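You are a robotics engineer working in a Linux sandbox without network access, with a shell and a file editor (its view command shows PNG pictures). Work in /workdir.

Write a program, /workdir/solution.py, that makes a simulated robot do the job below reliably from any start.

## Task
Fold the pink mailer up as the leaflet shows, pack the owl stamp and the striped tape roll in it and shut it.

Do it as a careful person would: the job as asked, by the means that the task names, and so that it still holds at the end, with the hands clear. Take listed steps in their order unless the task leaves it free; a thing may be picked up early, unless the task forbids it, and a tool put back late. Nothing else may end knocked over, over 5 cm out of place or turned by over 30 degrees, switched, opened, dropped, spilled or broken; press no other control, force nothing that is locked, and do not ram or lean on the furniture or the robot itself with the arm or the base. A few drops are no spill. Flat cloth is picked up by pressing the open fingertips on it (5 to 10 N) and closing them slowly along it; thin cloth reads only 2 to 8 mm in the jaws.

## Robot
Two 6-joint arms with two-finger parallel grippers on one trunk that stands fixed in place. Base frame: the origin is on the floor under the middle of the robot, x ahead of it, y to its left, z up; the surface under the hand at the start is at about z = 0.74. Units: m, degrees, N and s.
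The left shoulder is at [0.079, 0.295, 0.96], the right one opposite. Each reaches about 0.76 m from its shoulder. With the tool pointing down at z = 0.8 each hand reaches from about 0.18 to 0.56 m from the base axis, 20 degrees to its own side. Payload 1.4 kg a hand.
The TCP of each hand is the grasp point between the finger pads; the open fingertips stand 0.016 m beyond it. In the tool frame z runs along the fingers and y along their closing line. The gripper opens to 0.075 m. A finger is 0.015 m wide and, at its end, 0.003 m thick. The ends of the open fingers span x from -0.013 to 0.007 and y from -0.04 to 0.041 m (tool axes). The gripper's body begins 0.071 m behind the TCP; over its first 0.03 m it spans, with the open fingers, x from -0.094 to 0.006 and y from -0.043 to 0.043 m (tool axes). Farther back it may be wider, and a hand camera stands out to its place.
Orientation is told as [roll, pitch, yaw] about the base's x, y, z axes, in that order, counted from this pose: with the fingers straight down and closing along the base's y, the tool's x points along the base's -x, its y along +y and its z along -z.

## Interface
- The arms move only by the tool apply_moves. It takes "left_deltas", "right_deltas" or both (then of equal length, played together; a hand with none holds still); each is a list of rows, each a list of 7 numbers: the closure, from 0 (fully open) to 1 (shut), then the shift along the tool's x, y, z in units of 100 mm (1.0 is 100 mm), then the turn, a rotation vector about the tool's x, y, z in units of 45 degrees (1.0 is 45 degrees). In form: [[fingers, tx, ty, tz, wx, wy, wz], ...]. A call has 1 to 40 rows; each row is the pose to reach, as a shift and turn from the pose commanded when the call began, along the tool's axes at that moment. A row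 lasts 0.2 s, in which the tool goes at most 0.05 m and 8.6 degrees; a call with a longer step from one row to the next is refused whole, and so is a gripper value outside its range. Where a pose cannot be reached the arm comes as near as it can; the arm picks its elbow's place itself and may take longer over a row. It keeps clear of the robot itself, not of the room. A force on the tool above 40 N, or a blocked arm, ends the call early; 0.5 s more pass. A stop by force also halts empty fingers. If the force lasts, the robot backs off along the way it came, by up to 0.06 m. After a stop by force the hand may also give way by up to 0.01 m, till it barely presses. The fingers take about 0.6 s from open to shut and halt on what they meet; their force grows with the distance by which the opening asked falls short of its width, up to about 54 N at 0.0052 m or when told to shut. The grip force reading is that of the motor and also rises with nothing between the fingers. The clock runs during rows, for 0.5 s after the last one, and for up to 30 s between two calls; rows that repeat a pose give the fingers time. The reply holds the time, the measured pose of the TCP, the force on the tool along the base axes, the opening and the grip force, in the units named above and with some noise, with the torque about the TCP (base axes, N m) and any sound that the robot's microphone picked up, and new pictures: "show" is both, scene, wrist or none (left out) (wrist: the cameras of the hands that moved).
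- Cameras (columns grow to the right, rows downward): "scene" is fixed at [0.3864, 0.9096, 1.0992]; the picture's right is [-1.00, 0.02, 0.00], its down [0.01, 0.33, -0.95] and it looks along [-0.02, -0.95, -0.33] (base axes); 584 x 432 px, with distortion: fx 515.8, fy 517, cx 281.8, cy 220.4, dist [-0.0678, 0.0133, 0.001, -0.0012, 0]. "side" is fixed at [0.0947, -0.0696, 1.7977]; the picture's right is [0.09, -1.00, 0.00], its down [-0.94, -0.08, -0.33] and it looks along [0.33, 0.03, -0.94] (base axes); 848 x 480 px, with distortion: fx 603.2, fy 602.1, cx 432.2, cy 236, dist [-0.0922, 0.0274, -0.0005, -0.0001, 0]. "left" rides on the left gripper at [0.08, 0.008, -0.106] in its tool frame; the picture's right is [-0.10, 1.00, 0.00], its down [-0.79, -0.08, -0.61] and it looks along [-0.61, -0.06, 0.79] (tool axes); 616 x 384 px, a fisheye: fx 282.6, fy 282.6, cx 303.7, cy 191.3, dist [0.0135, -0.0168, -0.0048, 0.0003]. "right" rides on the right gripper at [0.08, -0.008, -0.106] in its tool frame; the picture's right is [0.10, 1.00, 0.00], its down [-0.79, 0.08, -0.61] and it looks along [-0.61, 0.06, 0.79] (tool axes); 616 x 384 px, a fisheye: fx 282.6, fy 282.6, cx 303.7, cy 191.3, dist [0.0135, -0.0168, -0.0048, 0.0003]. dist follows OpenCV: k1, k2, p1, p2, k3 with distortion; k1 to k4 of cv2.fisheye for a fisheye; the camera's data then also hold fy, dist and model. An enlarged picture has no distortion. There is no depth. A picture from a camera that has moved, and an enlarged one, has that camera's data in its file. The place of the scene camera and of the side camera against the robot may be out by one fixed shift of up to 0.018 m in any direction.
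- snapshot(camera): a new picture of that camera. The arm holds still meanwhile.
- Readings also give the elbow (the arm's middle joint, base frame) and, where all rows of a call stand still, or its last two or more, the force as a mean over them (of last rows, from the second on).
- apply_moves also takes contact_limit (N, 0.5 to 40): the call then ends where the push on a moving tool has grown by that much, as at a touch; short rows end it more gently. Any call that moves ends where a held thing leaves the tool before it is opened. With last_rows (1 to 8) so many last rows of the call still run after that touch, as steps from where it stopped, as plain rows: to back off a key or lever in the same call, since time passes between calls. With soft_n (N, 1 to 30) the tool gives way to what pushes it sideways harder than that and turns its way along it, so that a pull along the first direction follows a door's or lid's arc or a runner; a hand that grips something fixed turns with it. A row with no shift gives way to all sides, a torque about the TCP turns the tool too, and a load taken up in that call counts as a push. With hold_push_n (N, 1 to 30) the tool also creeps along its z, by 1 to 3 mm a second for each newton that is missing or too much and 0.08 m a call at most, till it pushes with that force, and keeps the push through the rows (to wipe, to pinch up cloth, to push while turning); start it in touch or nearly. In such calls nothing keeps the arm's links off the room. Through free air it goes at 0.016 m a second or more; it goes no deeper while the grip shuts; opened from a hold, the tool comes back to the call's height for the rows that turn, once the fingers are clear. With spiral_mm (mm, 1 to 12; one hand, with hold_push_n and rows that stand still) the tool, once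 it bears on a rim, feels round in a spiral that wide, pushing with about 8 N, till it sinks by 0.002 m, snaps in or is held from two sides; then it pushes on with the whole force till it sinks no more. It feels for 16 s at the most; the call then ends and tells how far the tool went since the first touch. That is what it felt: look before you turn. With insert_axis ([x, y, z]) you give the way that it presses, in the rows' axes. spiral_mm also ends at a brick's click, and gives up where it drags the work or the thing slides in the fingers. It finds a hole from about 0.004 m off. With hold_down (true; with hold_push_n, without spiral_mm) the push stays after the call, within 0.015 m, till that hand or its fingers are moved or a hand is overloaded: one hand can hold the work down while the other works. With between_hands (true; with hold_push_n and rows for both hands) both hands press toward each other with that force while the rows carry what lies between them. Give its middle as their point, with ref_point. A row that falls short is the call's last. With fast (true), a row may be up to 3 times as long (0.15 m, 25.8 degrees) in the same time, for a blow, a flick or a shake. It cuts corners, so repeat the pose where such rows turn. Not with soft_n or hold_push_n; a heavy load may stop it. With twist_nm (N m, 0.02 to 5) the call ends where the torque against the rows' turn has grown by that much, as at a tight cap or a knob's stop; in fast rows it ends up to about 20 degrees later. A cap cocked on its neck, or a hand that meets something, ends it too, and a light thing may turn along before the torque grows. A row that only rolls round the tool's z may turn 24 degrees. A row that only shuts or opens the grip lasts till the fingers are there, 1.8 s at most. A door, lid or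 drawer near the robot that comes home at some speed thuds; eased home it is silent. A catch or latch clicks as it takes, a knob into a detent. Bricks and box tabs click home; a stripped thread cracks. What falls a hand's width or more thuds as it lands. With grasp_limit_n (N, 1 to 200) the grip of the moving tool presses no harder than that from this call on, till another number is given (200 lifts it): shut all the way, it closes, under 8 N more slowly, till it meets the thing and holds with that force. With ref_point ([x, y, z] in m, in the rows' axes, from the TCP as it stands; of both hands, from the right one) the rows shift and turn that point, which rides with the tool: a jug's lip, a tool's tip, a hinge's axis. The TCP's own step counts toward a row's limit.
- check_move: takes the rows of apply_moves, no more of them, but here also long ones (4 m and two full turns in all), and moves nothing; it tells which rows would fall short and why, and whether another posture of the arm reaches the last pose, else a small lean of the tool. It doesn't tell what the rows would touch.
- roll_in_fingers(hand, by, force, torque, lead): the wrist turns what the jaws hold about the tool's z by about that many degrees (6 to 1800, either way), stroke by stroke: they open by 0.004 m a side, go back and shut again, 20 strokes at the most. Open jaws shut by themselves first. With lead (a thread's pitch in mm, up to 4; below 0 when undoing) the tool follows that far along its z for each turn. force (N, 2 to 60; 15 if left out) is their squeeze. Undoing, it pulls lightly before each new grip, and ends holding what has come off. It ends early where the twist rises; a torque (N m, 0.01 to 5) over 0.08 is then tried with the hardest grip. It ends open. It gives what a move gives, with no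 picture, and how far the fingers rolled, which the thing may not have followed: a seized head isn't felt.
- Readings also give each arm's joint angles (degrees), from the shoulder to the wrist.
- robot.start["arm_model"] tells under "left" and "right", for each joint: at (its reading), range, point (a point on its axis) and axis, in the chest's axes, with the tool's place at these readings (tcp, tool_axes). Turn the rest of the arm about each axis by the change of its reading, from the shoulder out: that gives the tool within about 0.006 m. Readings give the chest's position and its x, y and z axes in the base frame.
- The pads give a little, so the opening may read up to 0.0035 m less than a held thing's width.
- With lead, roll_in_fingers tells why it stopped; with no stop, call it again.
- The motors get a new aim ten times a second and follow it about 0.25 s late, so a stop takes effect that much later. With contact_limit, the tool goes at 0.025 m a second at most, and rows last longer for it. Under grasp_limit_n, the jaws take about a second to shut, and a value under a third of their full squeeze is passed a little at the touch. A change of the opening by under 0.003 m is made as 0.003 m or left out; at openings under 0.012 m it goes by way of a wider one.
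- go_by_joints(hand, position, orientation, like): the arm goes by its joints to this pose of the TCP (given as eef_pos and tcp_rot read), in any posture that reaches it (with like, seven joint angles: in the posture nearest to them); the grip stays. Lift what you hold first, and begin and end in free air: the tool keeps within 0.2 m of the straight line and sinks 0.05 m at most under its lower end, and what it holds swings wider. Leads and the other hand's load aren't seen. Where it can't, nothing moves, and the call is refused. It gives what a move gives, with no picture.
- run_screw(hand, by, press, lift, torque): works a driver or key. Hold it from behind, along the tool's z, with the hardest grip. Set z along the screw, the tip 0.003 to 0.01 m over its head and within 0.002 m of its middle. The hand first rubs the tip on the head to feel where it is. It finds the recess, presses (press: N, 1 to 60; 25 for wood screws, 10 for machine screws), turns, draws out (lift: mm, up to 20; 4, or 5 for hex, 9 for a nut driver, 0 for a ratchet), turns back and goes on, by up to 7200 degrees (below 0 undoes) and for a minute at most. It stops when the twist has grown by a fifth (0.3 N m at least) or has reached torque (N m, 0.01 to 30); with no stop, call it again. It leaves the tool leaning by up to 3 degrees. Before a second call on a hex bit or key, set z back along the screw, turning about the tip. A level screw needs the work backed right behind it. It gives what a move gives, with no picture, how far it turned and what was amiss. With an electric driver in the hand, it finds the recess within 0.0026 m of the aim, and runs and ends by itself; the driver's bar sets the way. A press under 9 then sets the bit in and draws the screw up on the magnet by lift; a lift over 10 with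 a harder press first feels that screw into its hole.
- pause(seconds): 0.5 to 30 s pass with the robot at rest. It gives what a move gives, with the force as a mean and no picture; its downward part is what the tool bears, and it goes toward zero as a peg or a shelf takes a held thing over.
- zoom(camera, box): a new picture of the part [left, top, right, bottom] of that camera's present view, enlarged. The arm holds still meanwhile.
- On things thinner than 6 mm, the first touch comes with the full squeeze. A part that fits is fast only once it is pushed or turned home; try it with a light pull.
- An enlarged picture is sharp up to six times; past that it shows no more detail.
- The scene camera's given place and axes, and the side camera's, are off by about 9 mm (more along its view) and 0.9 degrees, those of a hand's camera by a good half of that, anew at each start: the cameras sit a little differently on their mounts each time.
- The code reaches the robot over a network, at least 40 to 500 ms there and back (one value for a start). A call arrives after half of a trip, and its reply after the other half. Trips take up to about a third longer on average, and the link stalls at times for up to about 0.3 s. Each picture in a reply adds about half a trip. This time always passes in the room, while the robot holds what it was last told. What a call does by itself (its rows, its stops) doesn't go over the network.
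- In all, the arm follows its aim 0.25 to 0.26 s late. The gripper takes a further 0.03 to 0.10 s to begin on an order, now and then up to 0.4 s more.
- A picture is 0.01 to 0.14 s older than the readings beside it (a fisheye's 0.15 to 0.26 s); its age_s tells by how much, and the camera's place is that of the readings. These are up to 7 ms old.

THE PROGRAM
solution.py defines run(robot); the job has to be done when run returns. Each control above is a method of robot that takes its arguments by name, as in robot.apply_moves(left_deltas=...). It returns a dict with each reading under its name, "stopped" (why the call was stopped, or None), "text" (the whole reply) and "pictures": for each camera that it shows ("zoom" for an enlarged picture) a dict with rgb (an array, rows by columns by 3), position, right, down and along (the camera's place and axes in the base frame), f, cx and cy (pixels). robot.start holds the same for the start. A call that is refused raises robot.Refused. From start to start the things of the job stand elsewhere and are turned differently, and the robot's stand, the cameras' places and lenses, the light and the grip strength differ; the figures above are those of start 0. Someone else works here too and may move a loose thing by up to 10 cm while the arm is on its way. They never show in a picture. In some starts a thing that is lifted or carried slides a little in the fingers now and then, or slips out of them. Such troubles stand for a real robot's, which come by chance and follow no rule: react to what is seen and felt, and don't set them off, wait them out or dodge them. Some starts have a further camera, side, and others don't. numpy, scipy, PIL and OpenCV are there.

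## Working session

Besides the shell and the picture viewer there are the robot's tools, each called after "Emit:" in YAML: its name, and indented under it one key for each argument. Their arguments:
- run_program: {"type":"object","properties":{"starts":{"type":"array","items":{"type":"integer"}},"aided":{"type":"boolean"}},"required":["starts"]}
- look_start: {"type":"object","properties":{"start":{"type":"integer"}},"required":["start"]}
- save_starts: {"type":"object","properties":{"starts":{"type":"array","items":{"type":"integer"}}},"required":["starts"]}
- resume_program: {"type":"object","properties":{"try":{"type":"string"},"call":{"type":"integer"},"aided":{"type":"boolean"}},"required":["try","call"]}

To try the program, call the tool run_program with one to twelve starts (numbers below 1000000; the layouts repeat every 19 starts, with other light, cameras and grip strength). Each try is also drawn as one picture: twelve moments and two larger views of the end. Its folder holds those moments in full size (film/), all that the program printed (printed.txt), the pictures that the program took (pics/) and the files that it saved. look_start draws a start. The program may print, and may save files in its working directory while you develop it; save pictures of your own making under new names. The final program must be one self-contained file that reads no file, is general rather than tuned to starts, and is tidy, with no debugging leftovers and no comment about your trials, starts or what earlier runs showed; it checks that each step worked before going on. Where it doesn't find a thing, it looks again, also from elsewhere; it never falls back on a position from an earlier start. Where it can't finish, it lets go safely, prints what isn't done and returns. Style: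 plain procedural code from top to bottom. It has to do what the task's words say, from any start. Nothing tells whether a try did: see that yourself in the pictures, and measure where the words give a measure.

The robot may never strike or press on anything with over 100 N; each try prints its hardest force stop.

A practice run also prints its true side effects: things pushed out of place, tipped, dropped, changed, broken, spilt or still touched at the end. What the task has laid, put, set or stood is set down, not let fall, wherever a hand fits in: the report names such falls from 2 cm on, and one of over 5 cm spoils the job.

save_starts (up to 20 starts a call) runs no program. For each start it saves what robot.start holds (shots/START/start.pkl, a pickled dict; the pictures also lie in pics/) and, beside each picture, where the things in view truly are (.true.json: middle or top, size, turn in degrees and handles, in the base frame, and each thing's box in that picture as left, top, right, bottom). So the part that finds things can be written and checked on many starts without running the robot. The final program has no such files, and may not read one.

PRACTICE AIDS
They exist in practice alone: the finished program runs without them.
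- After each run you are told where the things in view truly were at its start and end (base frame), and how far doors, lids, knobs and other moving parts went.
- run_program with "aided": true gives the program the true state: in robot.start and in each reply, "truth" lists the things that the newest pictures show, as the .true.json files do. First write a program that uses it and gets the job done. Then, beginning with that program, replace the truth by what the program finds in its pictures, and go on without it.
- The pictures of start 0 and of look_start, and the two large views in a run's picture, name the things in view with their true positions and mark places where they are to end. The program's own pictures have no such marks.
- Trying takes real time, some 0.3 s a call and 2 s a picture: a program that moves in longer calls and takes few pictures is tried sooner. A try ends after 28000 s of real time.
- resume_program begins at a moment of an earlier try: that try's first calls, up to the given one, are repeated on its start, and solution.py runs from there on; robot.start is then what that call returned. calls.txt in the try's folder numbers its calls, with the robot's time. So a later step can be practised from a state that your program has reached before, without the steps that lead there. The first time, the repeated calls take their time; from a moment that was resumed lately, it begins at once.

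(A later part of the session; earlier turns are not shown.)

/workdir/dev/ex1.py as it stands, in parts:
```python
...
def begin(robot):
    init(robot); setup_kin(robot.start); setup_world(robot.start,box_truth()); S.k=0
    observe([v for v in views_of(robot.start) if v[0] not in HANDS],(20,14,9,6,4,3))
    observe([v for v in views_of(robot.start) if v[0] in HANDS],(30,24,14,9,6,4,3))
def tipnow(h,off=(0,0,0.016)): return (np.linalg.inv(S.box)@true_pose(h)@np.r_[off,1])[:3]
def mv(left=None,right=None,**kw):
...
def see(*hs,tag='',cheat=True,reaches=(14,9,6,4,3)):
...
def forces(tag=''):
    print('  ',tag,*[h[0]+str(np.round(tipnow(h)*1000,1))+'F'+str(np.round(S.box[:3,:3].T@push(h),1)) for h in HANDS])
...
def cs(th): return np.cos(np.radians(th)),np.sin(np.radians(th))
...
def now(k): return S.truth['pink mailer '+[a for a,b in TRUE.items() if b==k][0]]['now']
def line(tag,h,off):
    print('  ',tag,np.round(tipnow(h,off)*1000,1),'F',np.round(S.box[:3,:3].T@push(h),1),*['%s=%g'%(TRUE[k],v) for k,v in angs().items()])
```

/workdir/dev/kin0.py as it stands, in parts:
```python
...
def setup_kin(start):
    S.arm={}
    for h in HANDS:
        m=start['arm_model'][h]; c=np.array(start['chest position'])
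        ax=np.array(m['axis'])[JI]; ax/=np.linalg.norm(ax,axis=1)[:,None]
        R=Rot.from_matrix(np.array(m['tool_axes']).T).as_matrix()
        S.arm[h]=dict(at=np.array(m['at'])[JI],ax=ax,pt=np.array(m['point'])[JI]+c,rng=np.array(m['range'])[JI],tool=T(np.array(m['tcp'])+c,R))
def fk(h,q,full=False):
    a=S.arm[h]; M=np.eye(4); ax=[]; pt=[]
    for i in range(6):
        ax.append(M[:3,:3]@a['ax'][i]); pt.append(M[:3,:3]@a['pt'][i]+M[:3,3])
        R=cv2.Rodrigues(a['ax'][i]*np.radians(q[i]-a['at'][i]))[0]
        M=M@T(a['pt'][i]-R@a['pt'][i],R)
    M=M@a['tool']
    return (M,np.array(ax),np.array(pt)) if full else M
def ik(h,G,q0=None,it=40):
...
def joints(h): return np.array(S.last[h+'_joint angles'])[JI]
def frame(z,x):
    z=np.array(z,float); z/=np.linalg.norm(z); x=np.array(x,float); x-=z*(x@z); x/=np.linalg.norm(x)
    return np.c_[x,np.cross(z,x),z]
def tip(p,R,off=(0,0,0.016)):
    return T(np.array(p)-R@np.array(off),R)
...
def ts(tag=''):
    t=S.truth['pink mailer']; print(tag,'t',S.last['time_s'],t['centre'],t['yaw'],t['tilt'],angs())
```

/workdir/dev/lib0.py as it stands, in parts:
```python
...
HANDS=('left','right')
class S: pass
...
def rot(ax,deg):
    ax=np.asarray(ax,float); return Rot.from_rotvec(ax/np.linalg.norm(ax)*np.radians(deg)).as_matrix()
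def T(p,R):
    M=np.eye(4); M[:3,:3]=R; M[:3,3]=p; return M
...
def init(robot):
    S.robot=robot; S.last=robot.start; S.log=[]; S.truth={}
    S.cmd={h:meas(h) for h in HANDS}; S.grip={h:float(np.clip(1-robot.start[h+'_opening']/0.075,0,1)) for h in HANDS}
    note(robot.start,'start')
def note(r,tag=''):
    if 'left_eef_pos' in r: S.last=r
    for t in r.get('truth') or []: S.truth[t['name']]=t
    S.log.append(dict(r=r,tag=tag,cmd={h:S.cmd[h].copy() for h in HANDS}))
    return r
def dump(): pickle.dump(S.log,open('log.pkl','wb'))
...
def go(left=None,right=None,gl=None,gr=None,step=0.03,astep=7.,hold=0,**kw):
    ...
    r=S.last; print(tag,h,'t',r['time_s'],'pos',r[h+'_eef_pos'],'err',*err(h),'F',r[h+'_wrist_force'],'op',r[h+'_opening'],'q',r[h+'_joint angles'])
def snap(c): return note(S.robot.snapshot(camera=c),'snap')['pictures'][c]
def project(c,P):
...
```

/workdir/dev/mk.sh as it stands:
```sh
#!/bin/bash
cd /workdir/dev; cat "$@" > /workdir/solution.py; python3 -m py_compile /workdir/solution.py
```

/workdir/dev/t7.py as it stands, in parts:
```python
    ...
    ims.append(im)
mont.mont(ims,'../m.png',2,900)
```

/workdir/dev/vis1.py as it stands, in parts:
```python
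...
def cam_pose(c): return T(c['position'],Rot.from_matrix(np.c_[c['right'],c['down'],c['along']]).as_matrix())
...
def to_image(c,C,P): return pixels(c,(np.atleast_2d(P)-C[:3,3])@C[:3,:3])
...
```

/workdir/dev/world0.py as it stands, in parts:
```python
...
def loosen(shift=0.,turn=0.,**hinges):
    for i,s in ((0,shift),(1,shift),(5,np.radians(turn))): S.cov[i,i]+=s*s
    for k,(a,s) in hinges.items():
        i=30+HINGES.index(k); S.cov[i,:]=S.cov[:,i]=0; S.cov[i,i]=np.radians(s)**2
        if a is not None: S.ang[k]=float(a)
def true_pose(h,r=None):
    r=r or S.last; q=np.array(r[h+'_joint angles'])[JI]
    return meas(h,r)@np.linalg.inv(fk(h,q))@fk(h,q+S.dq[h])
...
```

```bash
cd /workdir/dev
cat > e7.py <<'E'
def run(robot):
    begin(robot)
    rad=S.box[:3,:3].T@np.array([.7,.7,0]); Rr=frame(rad*.6+[0,0,-1],-rad); CO=(0.006,0,0.016); H=(.085,0.005)
    Rl=frame((0.3,.2,-1),(1,0,0)); g=0.4; Rl=rot((1,0,0),11)@frame((0.0,0,-1),(1,0,0)); sg=np.sign(Rl[1,1]); off=(0,-sg*0.0375*(1-g),0.016)
    P=lambda v,z:tip((-.05,v,z),Rl,off); C=-.0516; L=.0627
    mv(left=P(-.125,.08),right=tip((*H,.08),Rr,CO),gl=0,gr=0)
    mv(left=P(-.125,.015),right=tip((*H,.015),Rr,CO),gl=g,hold=1); see('left','right',tag='near')
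    mv(right=[tip((*H,.003),Rr,CO),(tip((*H,.003),Rr,CO),(0,0,-28))],step=0.008,hold=2); forces('hold'); loosen(0.002,1); see('left',tag='hold'); snap('side')
    for N in (7,10):
        mv(left=P(-.121,.01),hold=1)
        mv(left=P(-.117,-.001),step=0.005,hold=2); line('down','left',off); z0=tipnow('left',off)[2]
        mv(left=(P(-.1143,z0),(0,N*.5,-3)),step=0.005,hold=1); line('edge','left',off); v0=tipnow('left',off)[1]
        mv(left=(P(v0,z0),(0,N,-3)),step=0.005,hold=1); line('edge','left',off); v0=tipnow('left',off)[1]
        for th in (0,3,6,10,15,20,30,40,50,60):
            c,s=cs(th); mv(left=(P(v0+L-L*c,z0+L*s),(0,N*c+2*s,-N*s+2*c)),step=0.002,hold=0); line(th,'left',off)
            if tipnow('left',off)[1]>-0.1 and now('front')<3: break
        else: break
    if now('front')>20:
        for th in (70,90,110,130,145,155,165,172):
            c,s=cs(th); r=0.045; mv(left=(P(C-r*c-.0015*s,.0015+r*s-.0015*c),(0,4*s,4*c)),gl=1 if th>125 else g,step=0.004,hold=0); line(th,'left',off)
            if th==110: g=1; off=(0,0,.016)
        mv(left=[P(C+.035,.035),P(C,.05),P(C-.04,.05)],step=0.008,hold=2); line('released','left',off); snap('scene')
    Rl=frame((.2,0,-1),(0,-1,0)); g=0.4; sg=np.sign(Rl[0,1]); off=(0,-sg*0.0375*(1-g),0.016)
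    mv(left=T((S.box[:3,:3].T@(true_pose('left')[:3,3]-S.box[:3,3]))+[0,0,.07],S.box[:3,:3].T@true_pose('left')[:3,:3]))
    P=lambda u,z:tip((u,.078,z),Rl,off); C=-.085; L=.0467; N=5
    mv(left=[P(-.14,.12),P(-.14,.015)],gl=g,hold=1); loosen(0.003,2); see('left',tag='ear'); snap('side')
    mv(left=P(C-L-.004,-.002),step=0.005,hold=2); mv(left=(P(C-L,.0),(N,0,-2)),step=0.005,hold=2); line('edge','left',off)
    def arc(a,b): return [(P(C-L*c,.001+L*s),(N*c+2*s,0,-N*s+2*c)) for c,s in map(cs,np.arange(a,b+1,3))]
    def face(a,b,r=.032): return [P(C-r*c-.0015*s,.0015+r*s-.0015*c) for c,s in map(cs,np.linspace(a,b,10))]
    mv(left=arc(0,57),step=0.003); line('arc','left',off)
    for t in (0,30):
        mv(left=face(65,110),step=0.004); line('at','left',off)
        if t: note(robot.pause(seconds=t)); line('held','left',off)
        mv(left=face(110,50)+[P(-.13,.028)],step=0.008,hold=2); line('released','left',off)
    # push back open
    Rl=frame((0,0,-1),(0,-1,0)); off=(0,0,.016)
    mv(left=[P(-.13,.06),P(-.085,.06),P(-.085,.035)],gl=1)
    for th in (30,0):
        mv(left=[P(C-.035*c+.003*s,.0015+.035*s+.002*c) for c,s in map(cs,np.linspace(65,th-5,10))],step=0.005,hold=1); line('back %d'%th,'left',off)
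        mv(left=[P(-.11,.03),P(-.085,.04)],step=0.008,hold=1); line('released','left',off)
    dump()
E
./mk.sh $(cat parts) e7.py
```

```text
(no output)
```

Emit:
run_program:
  starts: [6]
  aided: true

```text
start 6: the program ran to its end; ended at 131 s after 35 calls; force stops 0; side effects: mailer is still touched; mailer right side is still touched; picture: runs/014_start6/film.png
truly, at the start (base frame, m): pink mailer middle [0.419, 0.116, 0.741], turned -105.0 degrees; owl stamp middle [0.41, -0.171, 0.753], turned 165.0 degrees; pink mailer inside top [0.423, 0.115, 0.743], turned -105.0 degrees; striped tape roll middle [0.383, -0.249, 0.753], turned -20.0 degrees; order tray middle [0.397, -0.209, 0.744], turned 160.0 degrees; pink mailer right inner wall middle [0.371, -0.067, 0.741], turned to -0.0 degrees (shut 90.0, open 0.0); pink mailer right wall top middle [0.38, -0.034, 0.741], turned to -0.0 degrees (shut 90.0, open 0.0); pink mailer front wall middle [0.339, 0.137, 0.741], turned to 0.0 degrees (shut 90.0, open 0.0); pink mailer right outer wall middle [0.388, 0.0, 0.741], turned to -0.0 degrees (shut 90.0, open 0.0); pink mailer right front ear middle [0.313, 0.032, 0.741], turned to -0.0 degrees (shut 90.0, open 0.0); pink mailer left front ear middle [0.367, 0.24, 0.741], turned to -0.0 degrees (shut 90.0, open 0.0); pink mailer right back ear middle [0.471, -0.009, 0.741], turned to 0.0 degrees (shut 90.0, open 0.0); pink mailer left outer wall middle [0.449, 0.232, 0.741], turned to -0.0 degrees (shut 90.0, open 0.0); pink mailer right lid wing middle [0.552, -0.023, 0.741], turned to 0.0 degrees (shut 90.0, open 0.0); pink mailer left wall top middle [0.458, 0.266, 0.741], turned to -0.0 degrees (shut 90.0, open 0.0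); pink mailer back wall middle [0.499, 0.095, 0.741], turned to -0.0 degrees (shut 90.0, open 0.0)
truly, at the end (base frame, m): pink mailer middle [0.425, 0.112, 0.741], turned -110.0 degrees; owl stamp middle [0.41, -0.171, 0.753], turned 165.0 degrees; pink mailer inside top [0.429, 0.111, 0.743], turned -110.0 degrees; striped tape roll middle [0.383, -0.249, 0.753], turned -20.0 degrees; pink mailer right outer wall middle [0.385, -0.001, 0.741], turned to 0.0 degrees (shut 90.0, open 0.0); pink mailer left back ear middle [0.538, 0.186, 0.742], turned to 0.0 degrees (shut 90.0, open 0.0); pink mailer right wall top middle [0.373, -0.034, 0.741], turned to 0.0 degrees (shut 90.0, open 0.0); pink mailer left outer wall middle [0.466, 0.225, 0.742], turned to 0.0 degrees (shut 90.0, open 0.0); pink mailer right back ear middle [0.466, -0.017, 0.742], turned to 0.0 degrees (shut 90.0, open 0.0); pink mailer right front ear middle [0.312, 0.038, 0.742], turned to 0.0 degrees (shut 90.0, open 0.0); pink mailer left wall top middle [0.477, 0.258, 0.742], turned to 0.2 degrees (shut 90.0, open 0.0); pink mailer right inner wall middle [0.362, -0.066, 0.741], turned to -0.0 degrees (shut 90.0, open 0.0); pink mailer back wall middle [0.504, 0.084, 0.741], turned to 0.0 degrees (shut 90.0, open 0.0); pink mailer left inner wall middle [0.489, 0.29, 0.742], turned to -0.0 degrees (shut 90.0, open 0.0); pink mailer left lid wing middle [0.614, 0.151, 0.742], turned to 0.0 degrees (shut 90.0, open 0.0); pink mailer front wall middle [0.347, 0.14, 0.742], turned to 0.0 degrees (shut 90.0, open 0.0)
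truly, parts that move: pink mailer right inner wall turns from 90 (shut) to 0 (open) degrees: -0 at the start, -0 to -0 on the way, -0 at the end; pink mailer right wall top turns from 90 (shut) to 0 (open) degrees: -0 at the start, -0 to -0 on the way, 0 at the end; pink mailer front wall turns from 90 (shut) to 0 (open) degrees: 0 at the start, 0 to 0 on the way, 0 at the end; pink mailer right outer wall turns from 90 (shut) to 0 (open) degrees: -0 at the start, -0 to -0 on the way, 0 at the end; pink mailer right front ear turns from 90 (shut) to 0 (open) degrees: -0 at the start, -0 to -0 on the way, 0 at the end; pink mailer left front ear turns from 90 (shut) to 0 (open) degrees: -0 at the start, -0 to -0 on the way, -0 at the end; pink mailer right back ear turns from 90 (shut) to 0 (open) degrees: 0 at the start, 0 to 0 on the way, 0 at the end; pink mailer left outer wall turns from 90 (shut) to 0 (open) degrees: -0 at the start, -0 to -0 on the way, 0 at the end
near t5 n523 0.74 box [8.5 -1.4] [0.419, 0.116, 0.741] -105.0 0 l[-53.1 -105.9 22.8] r[86.1 11.2 20.5] 
   MSG ['stopped in row 26 (right hand): the arm was blocked (hand on something outside); the commanded pose is now the measured one']
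   hold l[-53 -106 22.8]F[0.5 0.6 -2.5] r[78.7 10.4 9]F[0 0 0]
hold t12 n172 0.58 box [8.2 -2.1] [0.42, 0.117, 0.742] -105.0 0 l[-52.4 -106.6 22.9] r[79.3 9.8 9] 
   down [-49.9 -119.7 1.7] F [0.7 1.1 -4]
   edge [-53.6 -105.5 3.3] F [0.6 2.1 -2.2]
   edge [-54.3 -48.9 21.5] F [0.6 1.7 -3.5]
   0 [-51.8 23.3 38.1] F [0.6 1.4 -2.8]
   down [-49.5 -118.9 1.8] F [0.8 1.1 -3.9]
   edge [-53.2 -76.8 12.5] F [0.2 1.2 -2.5]
   edge [-56 6.8 36.3] F [0.5 1.9 -3.2]
   0 [-52.3 103.8 58.5] F [0.5 1.5 -2.2]
   UNREACHABLE left 0.056538879832294844 [7 66 27 84 79 -8]
   MSG ['left hand out of reach, approached as far as the arm can: row 12 (row 12: joint 4 at its end (1 is at the shoulder); short by 0.004 m and 5.0 degrees)']
ear t56 n11 0.04 box [1.5 3.5] [0.426, 0.112, 0.741] -110.0 0 l[-101.4 83 125.8] r[83.1 8.7 7] 
   edge [-110.3 92.2 13] F [2.5 -1.1 -5.1]
   arc [-87.9 80.6 34.5] F [0.6 -1 -1]
   at [-79.1 84.7 38.2] F [0.5 -0.9 -1.7]
   released [-129.7 79.9 26.1] F [-0.1 0.7 0.1]
   at [-78.7 85.6 40.1] F [0.6 -1 -2.1]
   held [-78.2 85.8 39.6] F [0.6 -1 -2]
   released [-131 89.2 38.6] F [0.5 -0.2 -3.3]
   back 30 [-116.6 85.6 26.2] F [0.2 -0.7 -2.3]
   released [-89.5 84.4 40.1] F [0.5 -1 0.3]
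   back 0 [-120.8 86.6 10.9] F [0.1 -0.9 -2.8]
   released [-88.8 84.3 42.1] F [0.4 -1.1 -0.3]
```

```bash
cd /workdir/dev
cat > pr0.py <<'E'
UP=np.array([0,0,1.]); CO=(0.006,0,0.016)
class Stop(Exception): pass
def mx(**kw):
    r=mv(**kw)
    if r.get('short'): raise Stop()
    return r
def hold(h,H,lean,F=16,side=(0,0)):
    rad=S.box[:3,:3].T@np.array([.7,.7 if h=='right' else -.7,0]); R=frame(rad*lean+[0,0,-1],-rad)
    return [tip((*H,z),R,CO) for z in (.08,.015,.003)]+[(tip((*H,.003),R,CO),(*side,-F))]
def pad(d,x,tilt,g):
    d=np.array([*d,0.]); R=frame(d*tilt-UP,(*x,0)); return R,(0,-np.sign(R[:,1]@d)*0.0375*(1-g),0.016)
def lift(h,o,d,x,L,top,N=5,g=.4,P=2,log=False,**kw):
    R,off=pad(d,x,.2,g); d=np.array([*d,0.]); o=np.array([*o,0.]); G=lambda p:tip(p,R,off); e=o-L*d
    mx(**{h:G(e-.006*d+.01*UP),'g'+h[0]:g},hold=1)
    mx(**{h:G(e-.003*d-.001*UP)},step=.005,hold=1); z=tipnow(h,off)[2]; line('down',h,off)
    mx(**{h:(G(e+z*UP),N*d-2*UP)},step=.005,hold=1,**kw); line('edge',h,off); e=tipnow(h,off)
    W=[(G(e+L*(1-c)*d+L*s*UP),(N*c+P*s)*d+(P*c-N*s)*UP) for c,s in map(cs,np.arange(0,top+1,3))]
    if log:
        for w in W: mx(**{h:w},step=.003); line('arc',h,off)
    else: mx(**{h:W},step=.003); line('arc',h,off)
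    mx(**{h:G(e-.008*d+.6*L*cs(top)[1]*UP)},step=.01,hold=1); line('off',h,off)
def face(o,d,r,a,b,R,off,P=0):
    d=np.array([*d,0.]); o=np.array([*o,.0015])
    return [(tip(o+r*(s*UP-c*d)-.0015*(s*d+c*UP),R,off),P*(s*d+c*UP)) for c,s in map(cs,np.linspace(a,b,int(abs(b-a)/6)+2))]
E
echo "lib0.py kin0.py vis1.py cal0.py world0.py ex1.py pr0.py" > parts
cat > e7.py <<'E'
def run(robot):
    try: work(robot)
    except Stop: print('STOP')
    dump()
def work(robot):
    begin(robot)
    Hd=hold('right',(.065,.015),.5); R,off=pad((0,1),(1,0),.2,.4)
    mx(left=tip((-.05,-.125,.08),R,off),right=Hd[0],gl=0,gr=0)
    mx(left=tip((-.05,-.125,.015),R,off),right=Hd[1],gl=.4,hold=1); see('left','right',tag='near')
    mx(right=Hd[2:],step=0.008,hold=2); forces('hold'); loosen(0.002,1); see('left',tag='hold'); snap('side')
    lift('left',(-.05,-.0516),(0,1),(1,0),.0627,39,N=8,P=3,log=True,right=hold('right',(.065,.015),.5,side=(0,-4))[3])
    mx(right=Hd[3],hold=1); ts()
    if now('front')>8:
        mx(left=[tip((-.05,-.122,.02),R,off),tip((-.05,-.122,.003),R,off)])
        mx(left=[tip((-.05,-.0516-.0627*c,.0627*s-.008),R,off) for c,s in map(cs,range(12,61,4))],step=.004); line('under','left',off)
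        for a in (70,90,110): mx(left=face((-.05,-.0516),(0,1),.045,a-10,a,R,off,4),step=.005); line(a,'left',off)
        mx(left=face((-.05,-.0516),(0,1),.045,100,45,R,off),step=.008); line('released','left',off)
        mx(left=tip((-.05,-.1,.11),R,off))
    else: mx(left=tip((-.05,-.12,.11),R,off))
    R,off=pad((1,0),(0,-1),.2,.4); o=(-.085,.078); d=(1,0); G=lambda u,z:tip((u,.078,z),R,off)
    mx(left=[G(-.14,.12),G(-.14,.015)],hold=1); loosen(0.003,2); see('left',tag='ear'); snap('side')
    lift('left',o,d,(0,-1),.0467,45)
    mx(left=[G(-.138,.004)]+[G(-.085-.0467*c,.0467*s-.008) for c,s in map(cs,range(16,61,4))],step=.005)
    for t in (0,30):
        mx(left=face(o,d,.032,60,110,R,off,2),step=0.004); line('at','left',off)
        if t: note(robot.pause(seconds=t)); line('held','left',off)
        mx(left=face(o,d,.032,110,50,R,off)+[G(-.13,.025)],step=0.008,hold=2); line('released','left',off)
    mx(left=G(-.13,.06)); R=frame((0,0,-1),(0,-1,0)); off=(0,0,.016)
    mx(left=[G(-.13,.06),G(-.085,.06)],gl=1,hold=3); mx(left=G(-.085,.033))
    for th in (30,0):
        mx(left=[G(-.085-.035*c+.003*s,.0015+.035*s+.002*c) for c,s in map(cs,np.linspace(65,th-5,10))],step=0.005,hold=1); line('back %d'%th,'left',off)
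        mx(left=[G(-.10,.025),G(-.085,.033)],step=0.008,hold=1); line('released','left',off)
E
./mk.sh $(cat parts) e7.py
```

```text
(no output)
```

Emit:
run_program:
  starts: [6]
  aided: true

```text
start 6: the program ran to its end; ended at 41 s after 28 calls; force stops 0; side effects: mailer is still touched; mailer right side is still touched; picture: runs/015_start6/film.png
truly, at the start (base frame, m): pink mailer middle [0.419, 0.116, 0.741], turned -105.0 degrees; owl stamp middle [0.41, -0.171, 0.753], turned 165.0 degrees; pink mailer inside top [0.423, 0.115, 0.743], turned -105.0 degrees; striped tape roll middle [0.383, -0.249, 0.753], turned -20.0 degrees; order tray middle [0.397, -0.209, 0.744], turned 160.0 degrees; pink mailer right inner wall middle [0.371, -0.067, 0.741], turned to -0.0 degrees (shut 90.0, open 0.0); pink mailer right wall top middle [0.38, -0.034, 0.741], turned to -0.0 degrees (shut 90.0, open 0.0); pink mailer front wall middle [0.339, 0.137, 0.741], turned to 0.0 degrees (shut 90.0, open 0.0); pink mailer right outer wall middle [0.388, 0.0, 0.741], turned to -0.0 degrees (shut 90.0, open 0.0); pink mailer right front ear middle [0.313, 0.032, 0.741], turned to -0.0 degrees (shut 90.0, open 0.0); pink mailer left front ear middle [0.367, 0.24, 0.741], turned to -0.0 degrees (shut 90.0, open 0.0); pink mailer right back ear middle [0.471, -0.009, 0.741], turned to 0.0 degrees (shut 90.0, open 0.0); pink mailer left outer wall middle [0.449, 0.232, 0.741], turned to -0.0 degrees (shut 90.0, open 0.0); pink mailer right lid wing middle [0.552, -0.023, 0.741], turned to 0.0 degrees (shut 90.0, open 0.0); pink mailer left wall top middle [0.458, 0.266, 0.741], turned to -0.0 degrees (shut 90.0, open 0.0); pink mailer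 back wall middle [0.499, 0.095, 0.741], turned to -0.0 degrees (shut 90.0, open 0.0)
truly, at the end (base frame, m): pink mailer middle [0.425, 0.116, 0.741], turned -108.0 degrees; owl stamp middle [0.41, -0.171, 0.753], turned 165.0 degrees; pink mailer inside top [0.429, 0.115, 0.743], turned -108.0 degrees; striped tape roll middle [0.383, -0.249, 0.753], turned -20.0 degrees; pink mailer right outer wall middle [0.388, 0.002, 0.741], turned to 0.0 degrees (shut 90.0, open 0.0); pink mailer right back ear middle [0.469, -0.012, 0.742], turned to 0.0 degrees (shut 90.0, open 0.0); pink mailer right wall top middle [0.377, -0.031, 0.742], turned to -0.0 degrees (shut 90.0, open 0.0); pink mailer back wall middle [0.504, 0.09, 0.742], turned to 0.0 degrees (shut 90.0, open 0.0); pink mailer right front ear middle [0.314, 0.039, 0.742], turned to 0.0 degrees (shut 90.0, open 0.0); pink mailer right inner wall middle [0.366, -0.064, 0.742], turned to -0.0 degrees (shut 90.0, open 0.0); pink mailer front wall middle [0.346, 0.141, 0.742], turned to 0.3 degrees (shut 90.0, open 0.0); pink mailer left back ear middle [0.536, 0.193, 0.742], turned to -0.0 degrees (shut 90.0, open 0.0); pink mailer right lid wing middle [0.55, -0.03, 0.742], turned to 0.0 degrees (shut 90.0, open 0.0); pink mailer left outer wall middle [0.462, 0.23, 0.742], turned to 0.0 degrees (shut 90.0, open 0.0); pink mailer left wall top middle [0.473, 0.263, 0.742], turned to -0.0 degrees (shut 90.0, open 0.0); pink mailer lid middle [0.581, 0.065, 0.742], turned to -0.0 degrees (shut 90.0, open 0.0)
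truly, parts that move: pink mailer right inner wall turns from 90 (shut) to 0 (open) degrees: -0 at the start, -0 to -0 on the way, -0 at the end; pink mailer right wall top turns from 90 (shut) to 0 (open) degrees: -0 at the start, -0 to -0 on the way, -0 at the end; pink mailer front wall turns from 90 (shut) to 0 (open) degrees: 0 at the start, 0 to 0.3 on the way, 0.3 at the end; pink mailer right outer wall turns from 90 (shut) to 0 (open) degrees: -0 at the start, -0 to -0 on the way, 0 at the end; pink mailer right front ear turns from 90 (shut) to 0 (open) degrees: -0 at the start, -0 to -0 on the way, 0 at the end; pink mailer left front ear turns from 90 (shut) to 0 (open) degrees: -0 at the start, -0 to -0 on the way, -0 at the end; pink mailer right back ear turns from 90 (shut) to 0 (open) degrees: 0 at the start, 0 to 0 on the way, 0 at the end; pink mailer left outer wall turns from 90 (shut) to 0 (open) degrees: -0 at the start, -0 to -0 on the way, 0 at the end
near t5 n485 0.71 box [8.5 -1.5] [0.419, 0.116, 0.741] -105.0 0 l[-52.1 -106 22.4] r[66.1 21.7 19.9] 
   hold l[-52.2 -106.1 22.3]F[0.4 0.6 -1.8] r[65.6 15.7 3.6]F[1.5 -0.7 -12]
hold t10 n153 0.52 box [8.6 -1.8] [0.419, 0.116, 0.741] -105.0 0 l[-52.4 -106.4 22.5] r[65.4 15.4 3.6] 
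   down [-49.9 -119.6 1.8] F [0.8 1.1 -4.1]
   edge [-53.1 -106.8 2.8] F [-1.2 4.6 6.6]
   arc [-56.6 -70.8 13.4] F [-0.6 1.9 8]
   arc [-57.3 -28.9 37.3] F [0.4 0.1 1.3]
   arc [-57 -26.5 40.9] F [-0.2 -0.9 2]
   arc [-57 -23.9 45.4] F [-0.1 -0.6 1.4]
   arc [-56.8 -24.4 47.3] F [-0.4 -1 2]
   arc [-56.7 -24.8 50] F [-0.3 -0.9 1.6]
   arc [-56.7 -24.6 52] F [-0.5 -1 2]
   arc [-57.1 -25.2 54] F [-0.6 -1.3 1.9]
   arc [-57.4 -25.7 55] F [-0.5 -1.4 2.4]
   arc [-58 -26.8 56.9] F [-0.5 -1.1 1.8]
   arc [-58.3 -26.6 58.5] F [-0.4 -1 1.7]
   arc [-58 -27.5 60.2] F [-0.3 -0.6 1.2]
   arc [-58.4 -28 60.5] F [-0.5 -1.2 1.9]
   arc [-59.3 -29 61.6] F [-0.3 -0.6 1.2]
   off [-54.2 -111.9 28] F [0.4 0 -1.1]
 t 36.4 [0.425, 0.116, 0.741] -108.0 0 {}
   UNREACHABLE left 0.016912221965186377 [7 78 2 88 79 -8]
   MSG ['left hand out of reach, approached as far as the arm can: row 12 (row 12: joint 4 at its end (1 is at the shoulder); short by 0.003 m and 1.0 degrees)']
STOP
```

```bash
cd /workdir/dev
cat > e8.py <<'E'
def run(robot):
    init(robot); setup_kin(robot.start); rng=np.random.default_rng(1); out=[]
    def rand(h,p):
        for _ in range(50):
            s=1 if h=='left' else -1; a=rng.uniform(0,2*np.pi); t=rng.uniform(0,.9); z=np.array([t*np.cos(a)+.2,t*np.sin(a)-.2*s,-1])
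            b=rng.uniform(0,2*np.pi); G=tip(p,frame(z,(np.cos(b),np.sin(b),0))); q,e=ik(h,G,joints(h))
            if e<1e-3 and (q>S.arm[h]['rng'][:,0]+8).all() and (q<S.arm[h]['rng'][:,1]-8).all(): return G,q
        return None,None
    def row(h,G,g):
        D=np.linalg.inv(S.cmd[h])@G; return [g,*map(float,D[:3,3]*10),*map(float,Rot.from_matrix(D[:3,:3]).as_rotvec(degrees=True)/45)]
    for g in (0,1):
        go(gl=g,gr=g,hold=4)
        for k in range(260):
            pr=np.array([rng.uniform(.27,.45),rng.uniform(-.05,.2),rng.uniform(.75,.83)]); a=rng.uniform(.5,3.0); d=np.array([np.cos(a),np.sin(a),0])
            pl=pr+.27*d; pl[2]=rng.uniform(.75,.86)
            if pl[0]<.2 or pl[0]>.55: continue
            Gr,qr=rand('right',pr); Gl,ql=rand('left',pl)
            if Gr is None or Gl is None: continue
            L=[T(Gl[:3,3]-d*.01*i,Gl[:3,:3]) for i in range(28)]
            try: r=robot.check_move(left_deltas=[row('left',G,g) for G in L],right_deltas=[row('right',Gr,g)]*len(L))
            except robot.Refused as e: print(e); continue
            out.append(dict(g=g,Gr=Gr,qr=qr,L=L,ql=ql,d=d,text=r['text']))
    pickle.dump(out,open('clear.pkl','wb')); print(len(out)); [print(o['text'][:60],o['text'][-170:]) for o in out[:3]]
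E
./mk.sh $(cat parts) e8.py
```

```text
(no output)
```

Emit:
run_program:
  starts: [6]

```text
start 6: the program ran to its end; ended at 88 s after 312 calls; force stops 0; side effects: none; picture: runs/016_start6/film.png
truly, at the start (base frame, m): pink mailer middle [0.419, 0.116, 0.741], turned -105.0 degrees; owl stamp middle [0.41, -0.171, 0.753], turned 165.0 degrees; pink mailer inside top [0.423, 0.115, 0.743], turned -105.0 degrees; striped tape roll middle [0.383, -0.249, 0.753], turned -20.0 degrees; order tray middle [0.397, -0.209, 0.744], turned 160.0 degrees; pink mailer right inner wall middle [0.371, -0.067, 0.741], turned to -0.0 degrees (shut 90.0, open 0.0); pink mailer right wall top middle [0.38, -0.034, 0.741], turned to -0.0 degrees (shut 90.0, open 0.0); pink mailer front wall middle [0.339, 0.137, 0.741], turned to 0.0 degrees (shut 90.0, open 0.0); pink mailer right outer wall middle [0.388, 0.0, 0.741], turned to -0.0 degrees (shut 90.0, open 0.0); pink mailer right front ear middle [0.313, 0.032, 0.741], turned to -0.0 degrees (shut 90.0, open 0.0); pink mailer left front ear middle [0.367, 0.24, 0.741], turned to -0.0 degrees (shut 90.0, open 0.0); pink mailer right back ear middle [0.471, -0.009, 0.741], turned to 0.0 degrees (shut 90.0, open 0.0); pink mailer left outer wall middle [0.449, 0.232, 0.741], turned to -0.0 degrees (shut 90.0, open 0.0); pink mailer right lid wing middle [0.552, -0.023, 0.741], turned to 0.0 degrees (shut 90.0, open 0.0); pink mailer left wall top middle [0.458, 0.266, 0.741], turned to -0.0 degrees (shut 90.0, open 0.0); pink mailer back wall middle [0.499, 0.095, 0.741], turned to -0.0 degrees (shut 90.0, open 0.0)
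truly, at the end (base frame, m): pink mailer middle [0.419, 0.116, 0.741], turned -105.0 degrees; owl stamp middle [0.41, -0.171, 0.753], turned 165.0 degrees; pink mailer inside top [0.423, 0.115, 0.743], turned -105.0 degrees; striped tape roll middle [0.383, -0.249, 0.753], turned -20.0 degrees; order tray middle [0.397, -0.209, 0.744], turned 160.0 degrees; pink mailer right inner wall middle [0.371, -0.067, 0.741], turned to -0.0 degrees (shut 90.0, open 0.0); pink mailer right wall top middle [0.38, -0.034, 0.741], turned to -0.0 degrees (shut 90.0, open 0.0); pink mailer front wall middle [0.339, 0.137, 0.741], turned to 0.0 degrees (shut 90.0, open 0.0); pink mailer right outer wall middle [0.388, 0.0, 0.741], turned to -0.0 degrees (shut 90.0, open 0.0); pink mailer right front ear middle [0.313, 0.032, 0.741], turned to -0.0 degrees (shut 90.0, open 0.0); pink mailer left front ear middle [0.367, 0.24, 0.741], turned to -0.0 degrees (shut 90.0, open 0.0); pink mailer right back ear middle [0.471, -0.009, 0.741], turned to 0.0 degrees (shut 90.0, open 0.0); pink mailer left outer wall middle [0.449, 0.232, 0.741], turned to -0.0 degrees (shut 90.0, open 0.0); pink mailer right lid wing middle [0.552, -0.023, 0.741], turned to 0.0 degrees (shut 90.0, open 0.0); pink mailer left wall top middle [0.458, 0.266, 0.741], turned to -0.0 degrees (shut 90.0, open 0.0); pink mailer back wall middle [0.499, 0.095, 0.741], turned to -0.0 degrees (shut 90.0, open 0.0)
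truly, parts that move: pink mailer right inner wall turns from 90 (shut) to 0 (open) degrees: -0 at the start, -0 to -0 on the way, -0 at the end; pink mailer right wall top turns from 90 (shut) to 0 (open) degrees: -0 at the start, -0 to -0 on the way, -0 at the end; pink mailer front wall turns from 90 (shut) to 0 (open) degrees: 0 at the start, 0 to 0 on the way, 0 at the end; pink mailer right outer wall turns from 90 (shut) to 0 (open) degrees: -0 at the start, -0 to -0 on the way, -0 at the end; pink mailer right front ear turns from 90 (shut) to 0 (open) degrees: -0 at the start, -0 to -0 on the way, -0 at the end; pink mailer left front ear turns from 90 (shut) to 0 (open) degrees: -0 at the start, -0 to -0 on the way, -0 at the end; pink mailer right back ear turns from 90 (shut) to 0 (open) degrees: 0 at the start, 0 to 0 on the way, 0 at the end; pink mailer left outer wall turns from 90 (shut) to 0 (open) degrees: -0 at the start, -0 to -0 on the way, -0 at the end
310
left hand would fall short: row 7, 8, 9, 10, 11, 12, 13, 14, , 18, 19, 20, 21, 22, 23, 24, 25, 26, 27, 28 (row 7: the arm would meet the other arm; short by 0.004 m and 0.0 degrees; another posture of the arm reaches the last pose)
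left hand would fall short: row 22, 23, 24, 25, 26, 27, 28 (  fall short: row 22, 23, 24, 25, 26, 27, 28 (row 22: the arm would meet the other arm; short by 0.009 m and 0.0 degrees; another posture of the arm reaches the last pose)
left hand would fall short: row 6, 7, 8, 9, 10, 11, 12, 13,   20, 21, 22, 23, 24, 25, 26, 27, 28 (row 6: joint 6 at its end (1 is at the shoulder); short by 0.005 m and 0.0 degrees; no clear posture reaches the last pose from here)
```

```bash
cd /workdir/dev; cat > t11.py <<'E'
exec(open('lib0.py').read()+open('kin0.py').read())
from scipy.optimize import least_squares
st0=pickle.load(open('../shots/6/start.pkl','rb')); setup_kin(st0)
D=pickle.load(open('../runs/016_start6/clear.pkl','rb')); B=[]
for o in D:
    m=re.match(r'left hand would fall short: row (\d+).*?\(row (\d+): the arm would meet the other arm; short by ([\d.]+) m and ([\d.]+)',o['text'])
    if not m or 'right hand' in o['text'] or int(m[2])<2: continue
    G=o['L'][int(m[2])-1].copy(); G[:3,3]+=o['d']*float(m[3]); q,e=ik('left',G,o['ql'])
    B.append((o['g'],G,o['Gr'],fk('left',q,True),fk('right',o['qr'],True)))
print(len(B),'tip dist pct',np.percentile([np.linalg.norm(b[1][:3,3]-b[2][:3,3]) for b in B],[0,10,50,90,100]))
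M,ax,pt=B[0][3]; print((pt-M[:3,3])@M[:3,:3]); print(np.linalg.norm(np.diff(pt,axis=0),axis=1))
pickle.dump(B,open('clearB.pkl','wb'))
from scipy.spatial import cKDTree
def box(lo,hi,s=.008): return np.array(np.meshgrid(*[np.linspace(a,b,max(2,int((b-a)/s)+1)) for a,b in zip(lo,hi)])).reshape(3,-1).T
def parts(h,g,f):
    M,ax,pt=f; P={}; o=.0375*(1-g); sy=1 if h=='left' else -1
    P['fing']=np.array([(x,s*(o+y),z) for s in (-1,1) for z,x0,t in ((.016,-.005,.003),(0,-.018,.005),(-.02,-.031,.011),(-.03,-.05,.015),(-.05,-.094,.022)) for x in np.linspace(x0,.0065,6) for y in (0,t)])
    P['body']=box((-.094,-.043,-.1),(.006,.043,-.06)); P['cam']=np.array([(.08,.008*sy,-.115)]); P['stalk']=np.array([(x,.008*sy,-.12) for x in (0,.02,.04,.06)])
    P['motor']=np.array([(-.044,0,z) for z in np.arange(-.1,-.16,-.01)])
    P={k:v@M[:3,:3].T+M[:3,3] for k,v in P.items()}
    P['j5']=pt[4][None]+np.outer([-.02,0,.02],ax[4]); P['j4']=pt[3][None]+np.outer([-.02,0,.02],ax[3]); P['fore']=np.linspace(pt[2],pt[3],12)
    return P
K=None; DD=[]
for g,Gl,Gr,fl,fr in B:
    a,b=parts('left',g,fl),parts('right',g,fr); K=list(a)
    DD.append([[cKDTree(a[i]).query(b[j])[0].min() for j in K] for i in K])
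DD=np.array(DD); r0=np.array([.01,.01,.035,.02,.04,.045,.045,.04])
def res(r): return np.r_[(DD-r[:,None]-r[None]).min((1,2)),.1*(r-r0)]
s=least_squares(res,r0,loss='soft_l1',f_scale=.003); print(dict(zip(K,s.x.round(4)))); e=res(s.x)[:len(B)]; print(np.percentile(e*1000,[0,5,25,50,75,95,100]))
import collections
A=(DD-s.x[:,None]-s.x[None]).reshape(len(B),-1).argmin(1); C=collections.defaultdict(list)
for a,x in zip(A,e): C[tuple(sorted((K[a//8],K[a%8])))].append(x*1000)
for k,v in C.items(): print(k,len(v),np.round(np.percentile(v,[0,50,100])))
E
python3 t11.py
```

```text
170 tip dist pct [0.0243 0.0517 0.104  0.1753 0.2665]
[[ 0.0675 -0.1857 -0.1882]
 [ 0.0735 -0.1589 -0.2245]
 [ 0.1207 -0.0179 -0.4426]
 [-0.015   0.0155 -0.2326]
 [-0.0626  0.0349 -0.1664]
 [-0.044  -0.     -0.1311]]
[0.0455 0.264  0.2522 0.0838 0.053 ]
{'fing': np.float64(0.0023), 'body': np.float64(-0.0129), 'cam': np.float64(0.0192), 'stalk': np.float64(0.0099), 'motor': np.float64(-0.0071), 'j5': np.float64(0.0395), 'j4': np.float64(0.0368), 'fore': np.float64(0.0232)}
[-25.5699  -9.6139  -3.4394  -0.2725   4.7822  10.7328  17.1603]
('body', 'j5') 15 [-9.  5. 17.]
('fing', 'fing') 26 [-4.  0.  8.]
('cam', 'j5') 30 [-10.   3.  11.]
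('fing', 'j5') 17 [-15.  -0.  15.]
('j5', 'j5') 42 [-12.  -2.  16.]
('cam', 'j4') 3 [0. 5. 6.]
('body', 'cam') 9 [-5. -2.  2.]
('j4', 'j5') 19 [-7. -1. 12.]
('cam', 'fing') 3 [-13. -12. -11.]
('fore', 'j4') 1 [-4. -4. -4.]
('fore', 'j5') 2 [-1.  5. 11.]
('cam', 'cam') 1 [-26. -26. -26.]
('j5', 'stalk') 1 [2. 2. 2.]
('cam', 'stalk') 1 [-3. -3. -3.]
```

```bash
cd /workdir/dev
python3 - <<'E'
exec(open('lib0.py').read()+open('kin0.py').read())
for s in (6,0):
  st0=pickle.load(open(f'../shots/{s}/start.pkl','rb')); setup_kin(st0)
  for h in HANDS:
    M,ax,pt=fk(h,np.zeros(6),True); print(h); print(np.c_[ax,pt,S.arm[h]['rng']]); print(M[:3])
print(st0['chest axes'],st0['chest position'])
E
```

```text
left
[[   0.        0.       -1.        0.06      0.3001    0.9192 -148.      173.    ]
 [  -0.0001    1.        0.        0.08      0.3001    0.9601  -88.      118.    ]
 [  -0.0001    1.       -0.        0.08      0.3001    1.2241    2.      175.    ]
 [  -0.0001    1.       -0.        0.02      0.3001    1.4691  -88.       88.    ]
 [  -1.       -0.0001    0.0001   -0.0195    0.3001    1.543     2.      178.    ]
 [  -0.0001    1.        0.        0.0201    0.2648    1.543  -118.      118.    ]]
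[[ 1.      0.0001  0.0001  0.064 ]
 [ 0.0001  0.     -1.      0.1337]
 [-0.0001  1.      0.      1.543 ]]
right
[[   0.        0.        1.        0.06     -0.2999    0.9192 -148.      173.    ]
 [  -0.        1.        0.        0.0801   -0.2999    0.9601  -88.      118.    ]
 [  -0.        1.        0.        0.08     -0.2999    1.2241    2.      175.    ]
 [  -0.        1.        0.        0.02     -0.2998    1.4691  -88.       88.    ]
 [   1.        0.        0.0001   -0.0195   -0.2999    1.543     2.      178.    ]
 [   0.        1.        0.0001    0.02     -0.2645    1.5429 -118.      118.    ]]
[[ 1.      0.0001 -0.      0.064 ]
 [ 0.      0.0001  1.     -0.1336]
 [ 0.0001 -1.      0.0001  1.5429]]
left
[[   0.        0.       -1.        0.06      0.3       0.9193 -148.      173.    ]
 [  -0.0001    1.        0.        0.08      0.2999    0.9602  -88.      118.    ]
 [  -0.0001    1.       -0.        0.0799    0.3       1.2242    2.      175.    ]
 [  -0.0001    1.       -0.        0.0199    0.3       1.4693  -88.       88.    ]
 [  -1.       -0.0001   -0.       -0.0196    0.3       1.5433    2.      178.    ]
 [  -0.0001    1.       -0.        0.0199    0.2647    1.5433 -118.      118.    ]]
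[[ 1.      0.      0.0001  0.064 ]
 [ 0.0001  0.     -1.      0.1337]
 [-0.      1.      0.      1.5433]]
right
[[   0.        0.        1.        0.06     -0.3       0.9193 -148.      173.    ]
 [  -0.        1.        0.        0.08     -0.2999    0.9602  -88.      118.    ]
 [  -0.        1.       -0.        0.08     -0.3       1.2242    2.      175.    ]
 [  -0.        1.       -0.        0.0199   -0.3       1.4691  -88.       88.    ]
 [   1.       -0.        0.       -0.0196   -0.3       1.5432    2.      178.    ]
 [  -0.        1.        0.0001    0.0199   -0.2647    1.5432 -118.      118.    ]]
[[ 1.      0.     -0.      0.0639]
 [ 0.      0.      1.     -0.1337]
 [ 0.     -1.      0.      1.5433]]
[[1.0, 0.0004, 0.0], [-0.0004, 1.0, 0.0], [0.0, 0.0, 1.0]] [-0.0, -0.0, 0.9602]
```

```bash
cd /workdir/dev; cat > t12.py <<'E'
exec(open('lib0.py').read()+open('kin0.py').read()+open('vis1.py').read())
ims=[]
for s in range(19):
    st0=pickle.load(open(f'../shots/{s}/start.pkl','rb')); c=st0['pictures']['side']
    X,Y=np.meshgrid(np.arange(.9,-.0,-.0028),np.arange(.6,-.45,-.0028),indexing='ij'); P=np.c_[X.ravel(),Y.ravel(),np.full(X.size,.74)]
    q=to_image(c,cam_pose(c),P).astype(np.float32).reshape(*X.shape,2); im=cv2.remap(c['rgb'],q[...,0],q[...,1],cv2.INTER_LINEAR)[:,:,::-1].copy()
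    px=lambda x,y:(int((.6-y)/.0028),int((.9-x)/.0028))
    cv2.line(im,px(.14,.4),px(.14,-.4),(255,255,0),1); cv2.line(im,px(0,0),px(.9,0),(255,255,0),1); cv2.circle(im,px(.06,-.3),int(.49/.0028),(0,255,0),1); cv2.circle(im,px(.06,.3),int(.49/.0028),(0,255,0),1)
    cv2.putText(im,str(s),(5,25),0,.9,(0,255,255),2); ims.append(im)
ims.append(ims[0]*0); cv2.imwrite('../m.png',np.vstack([np.hstack(ims[i:i+5]) for i in range(0,20,5)]))
E
python3 t12.py
```

```text
(no output)
```

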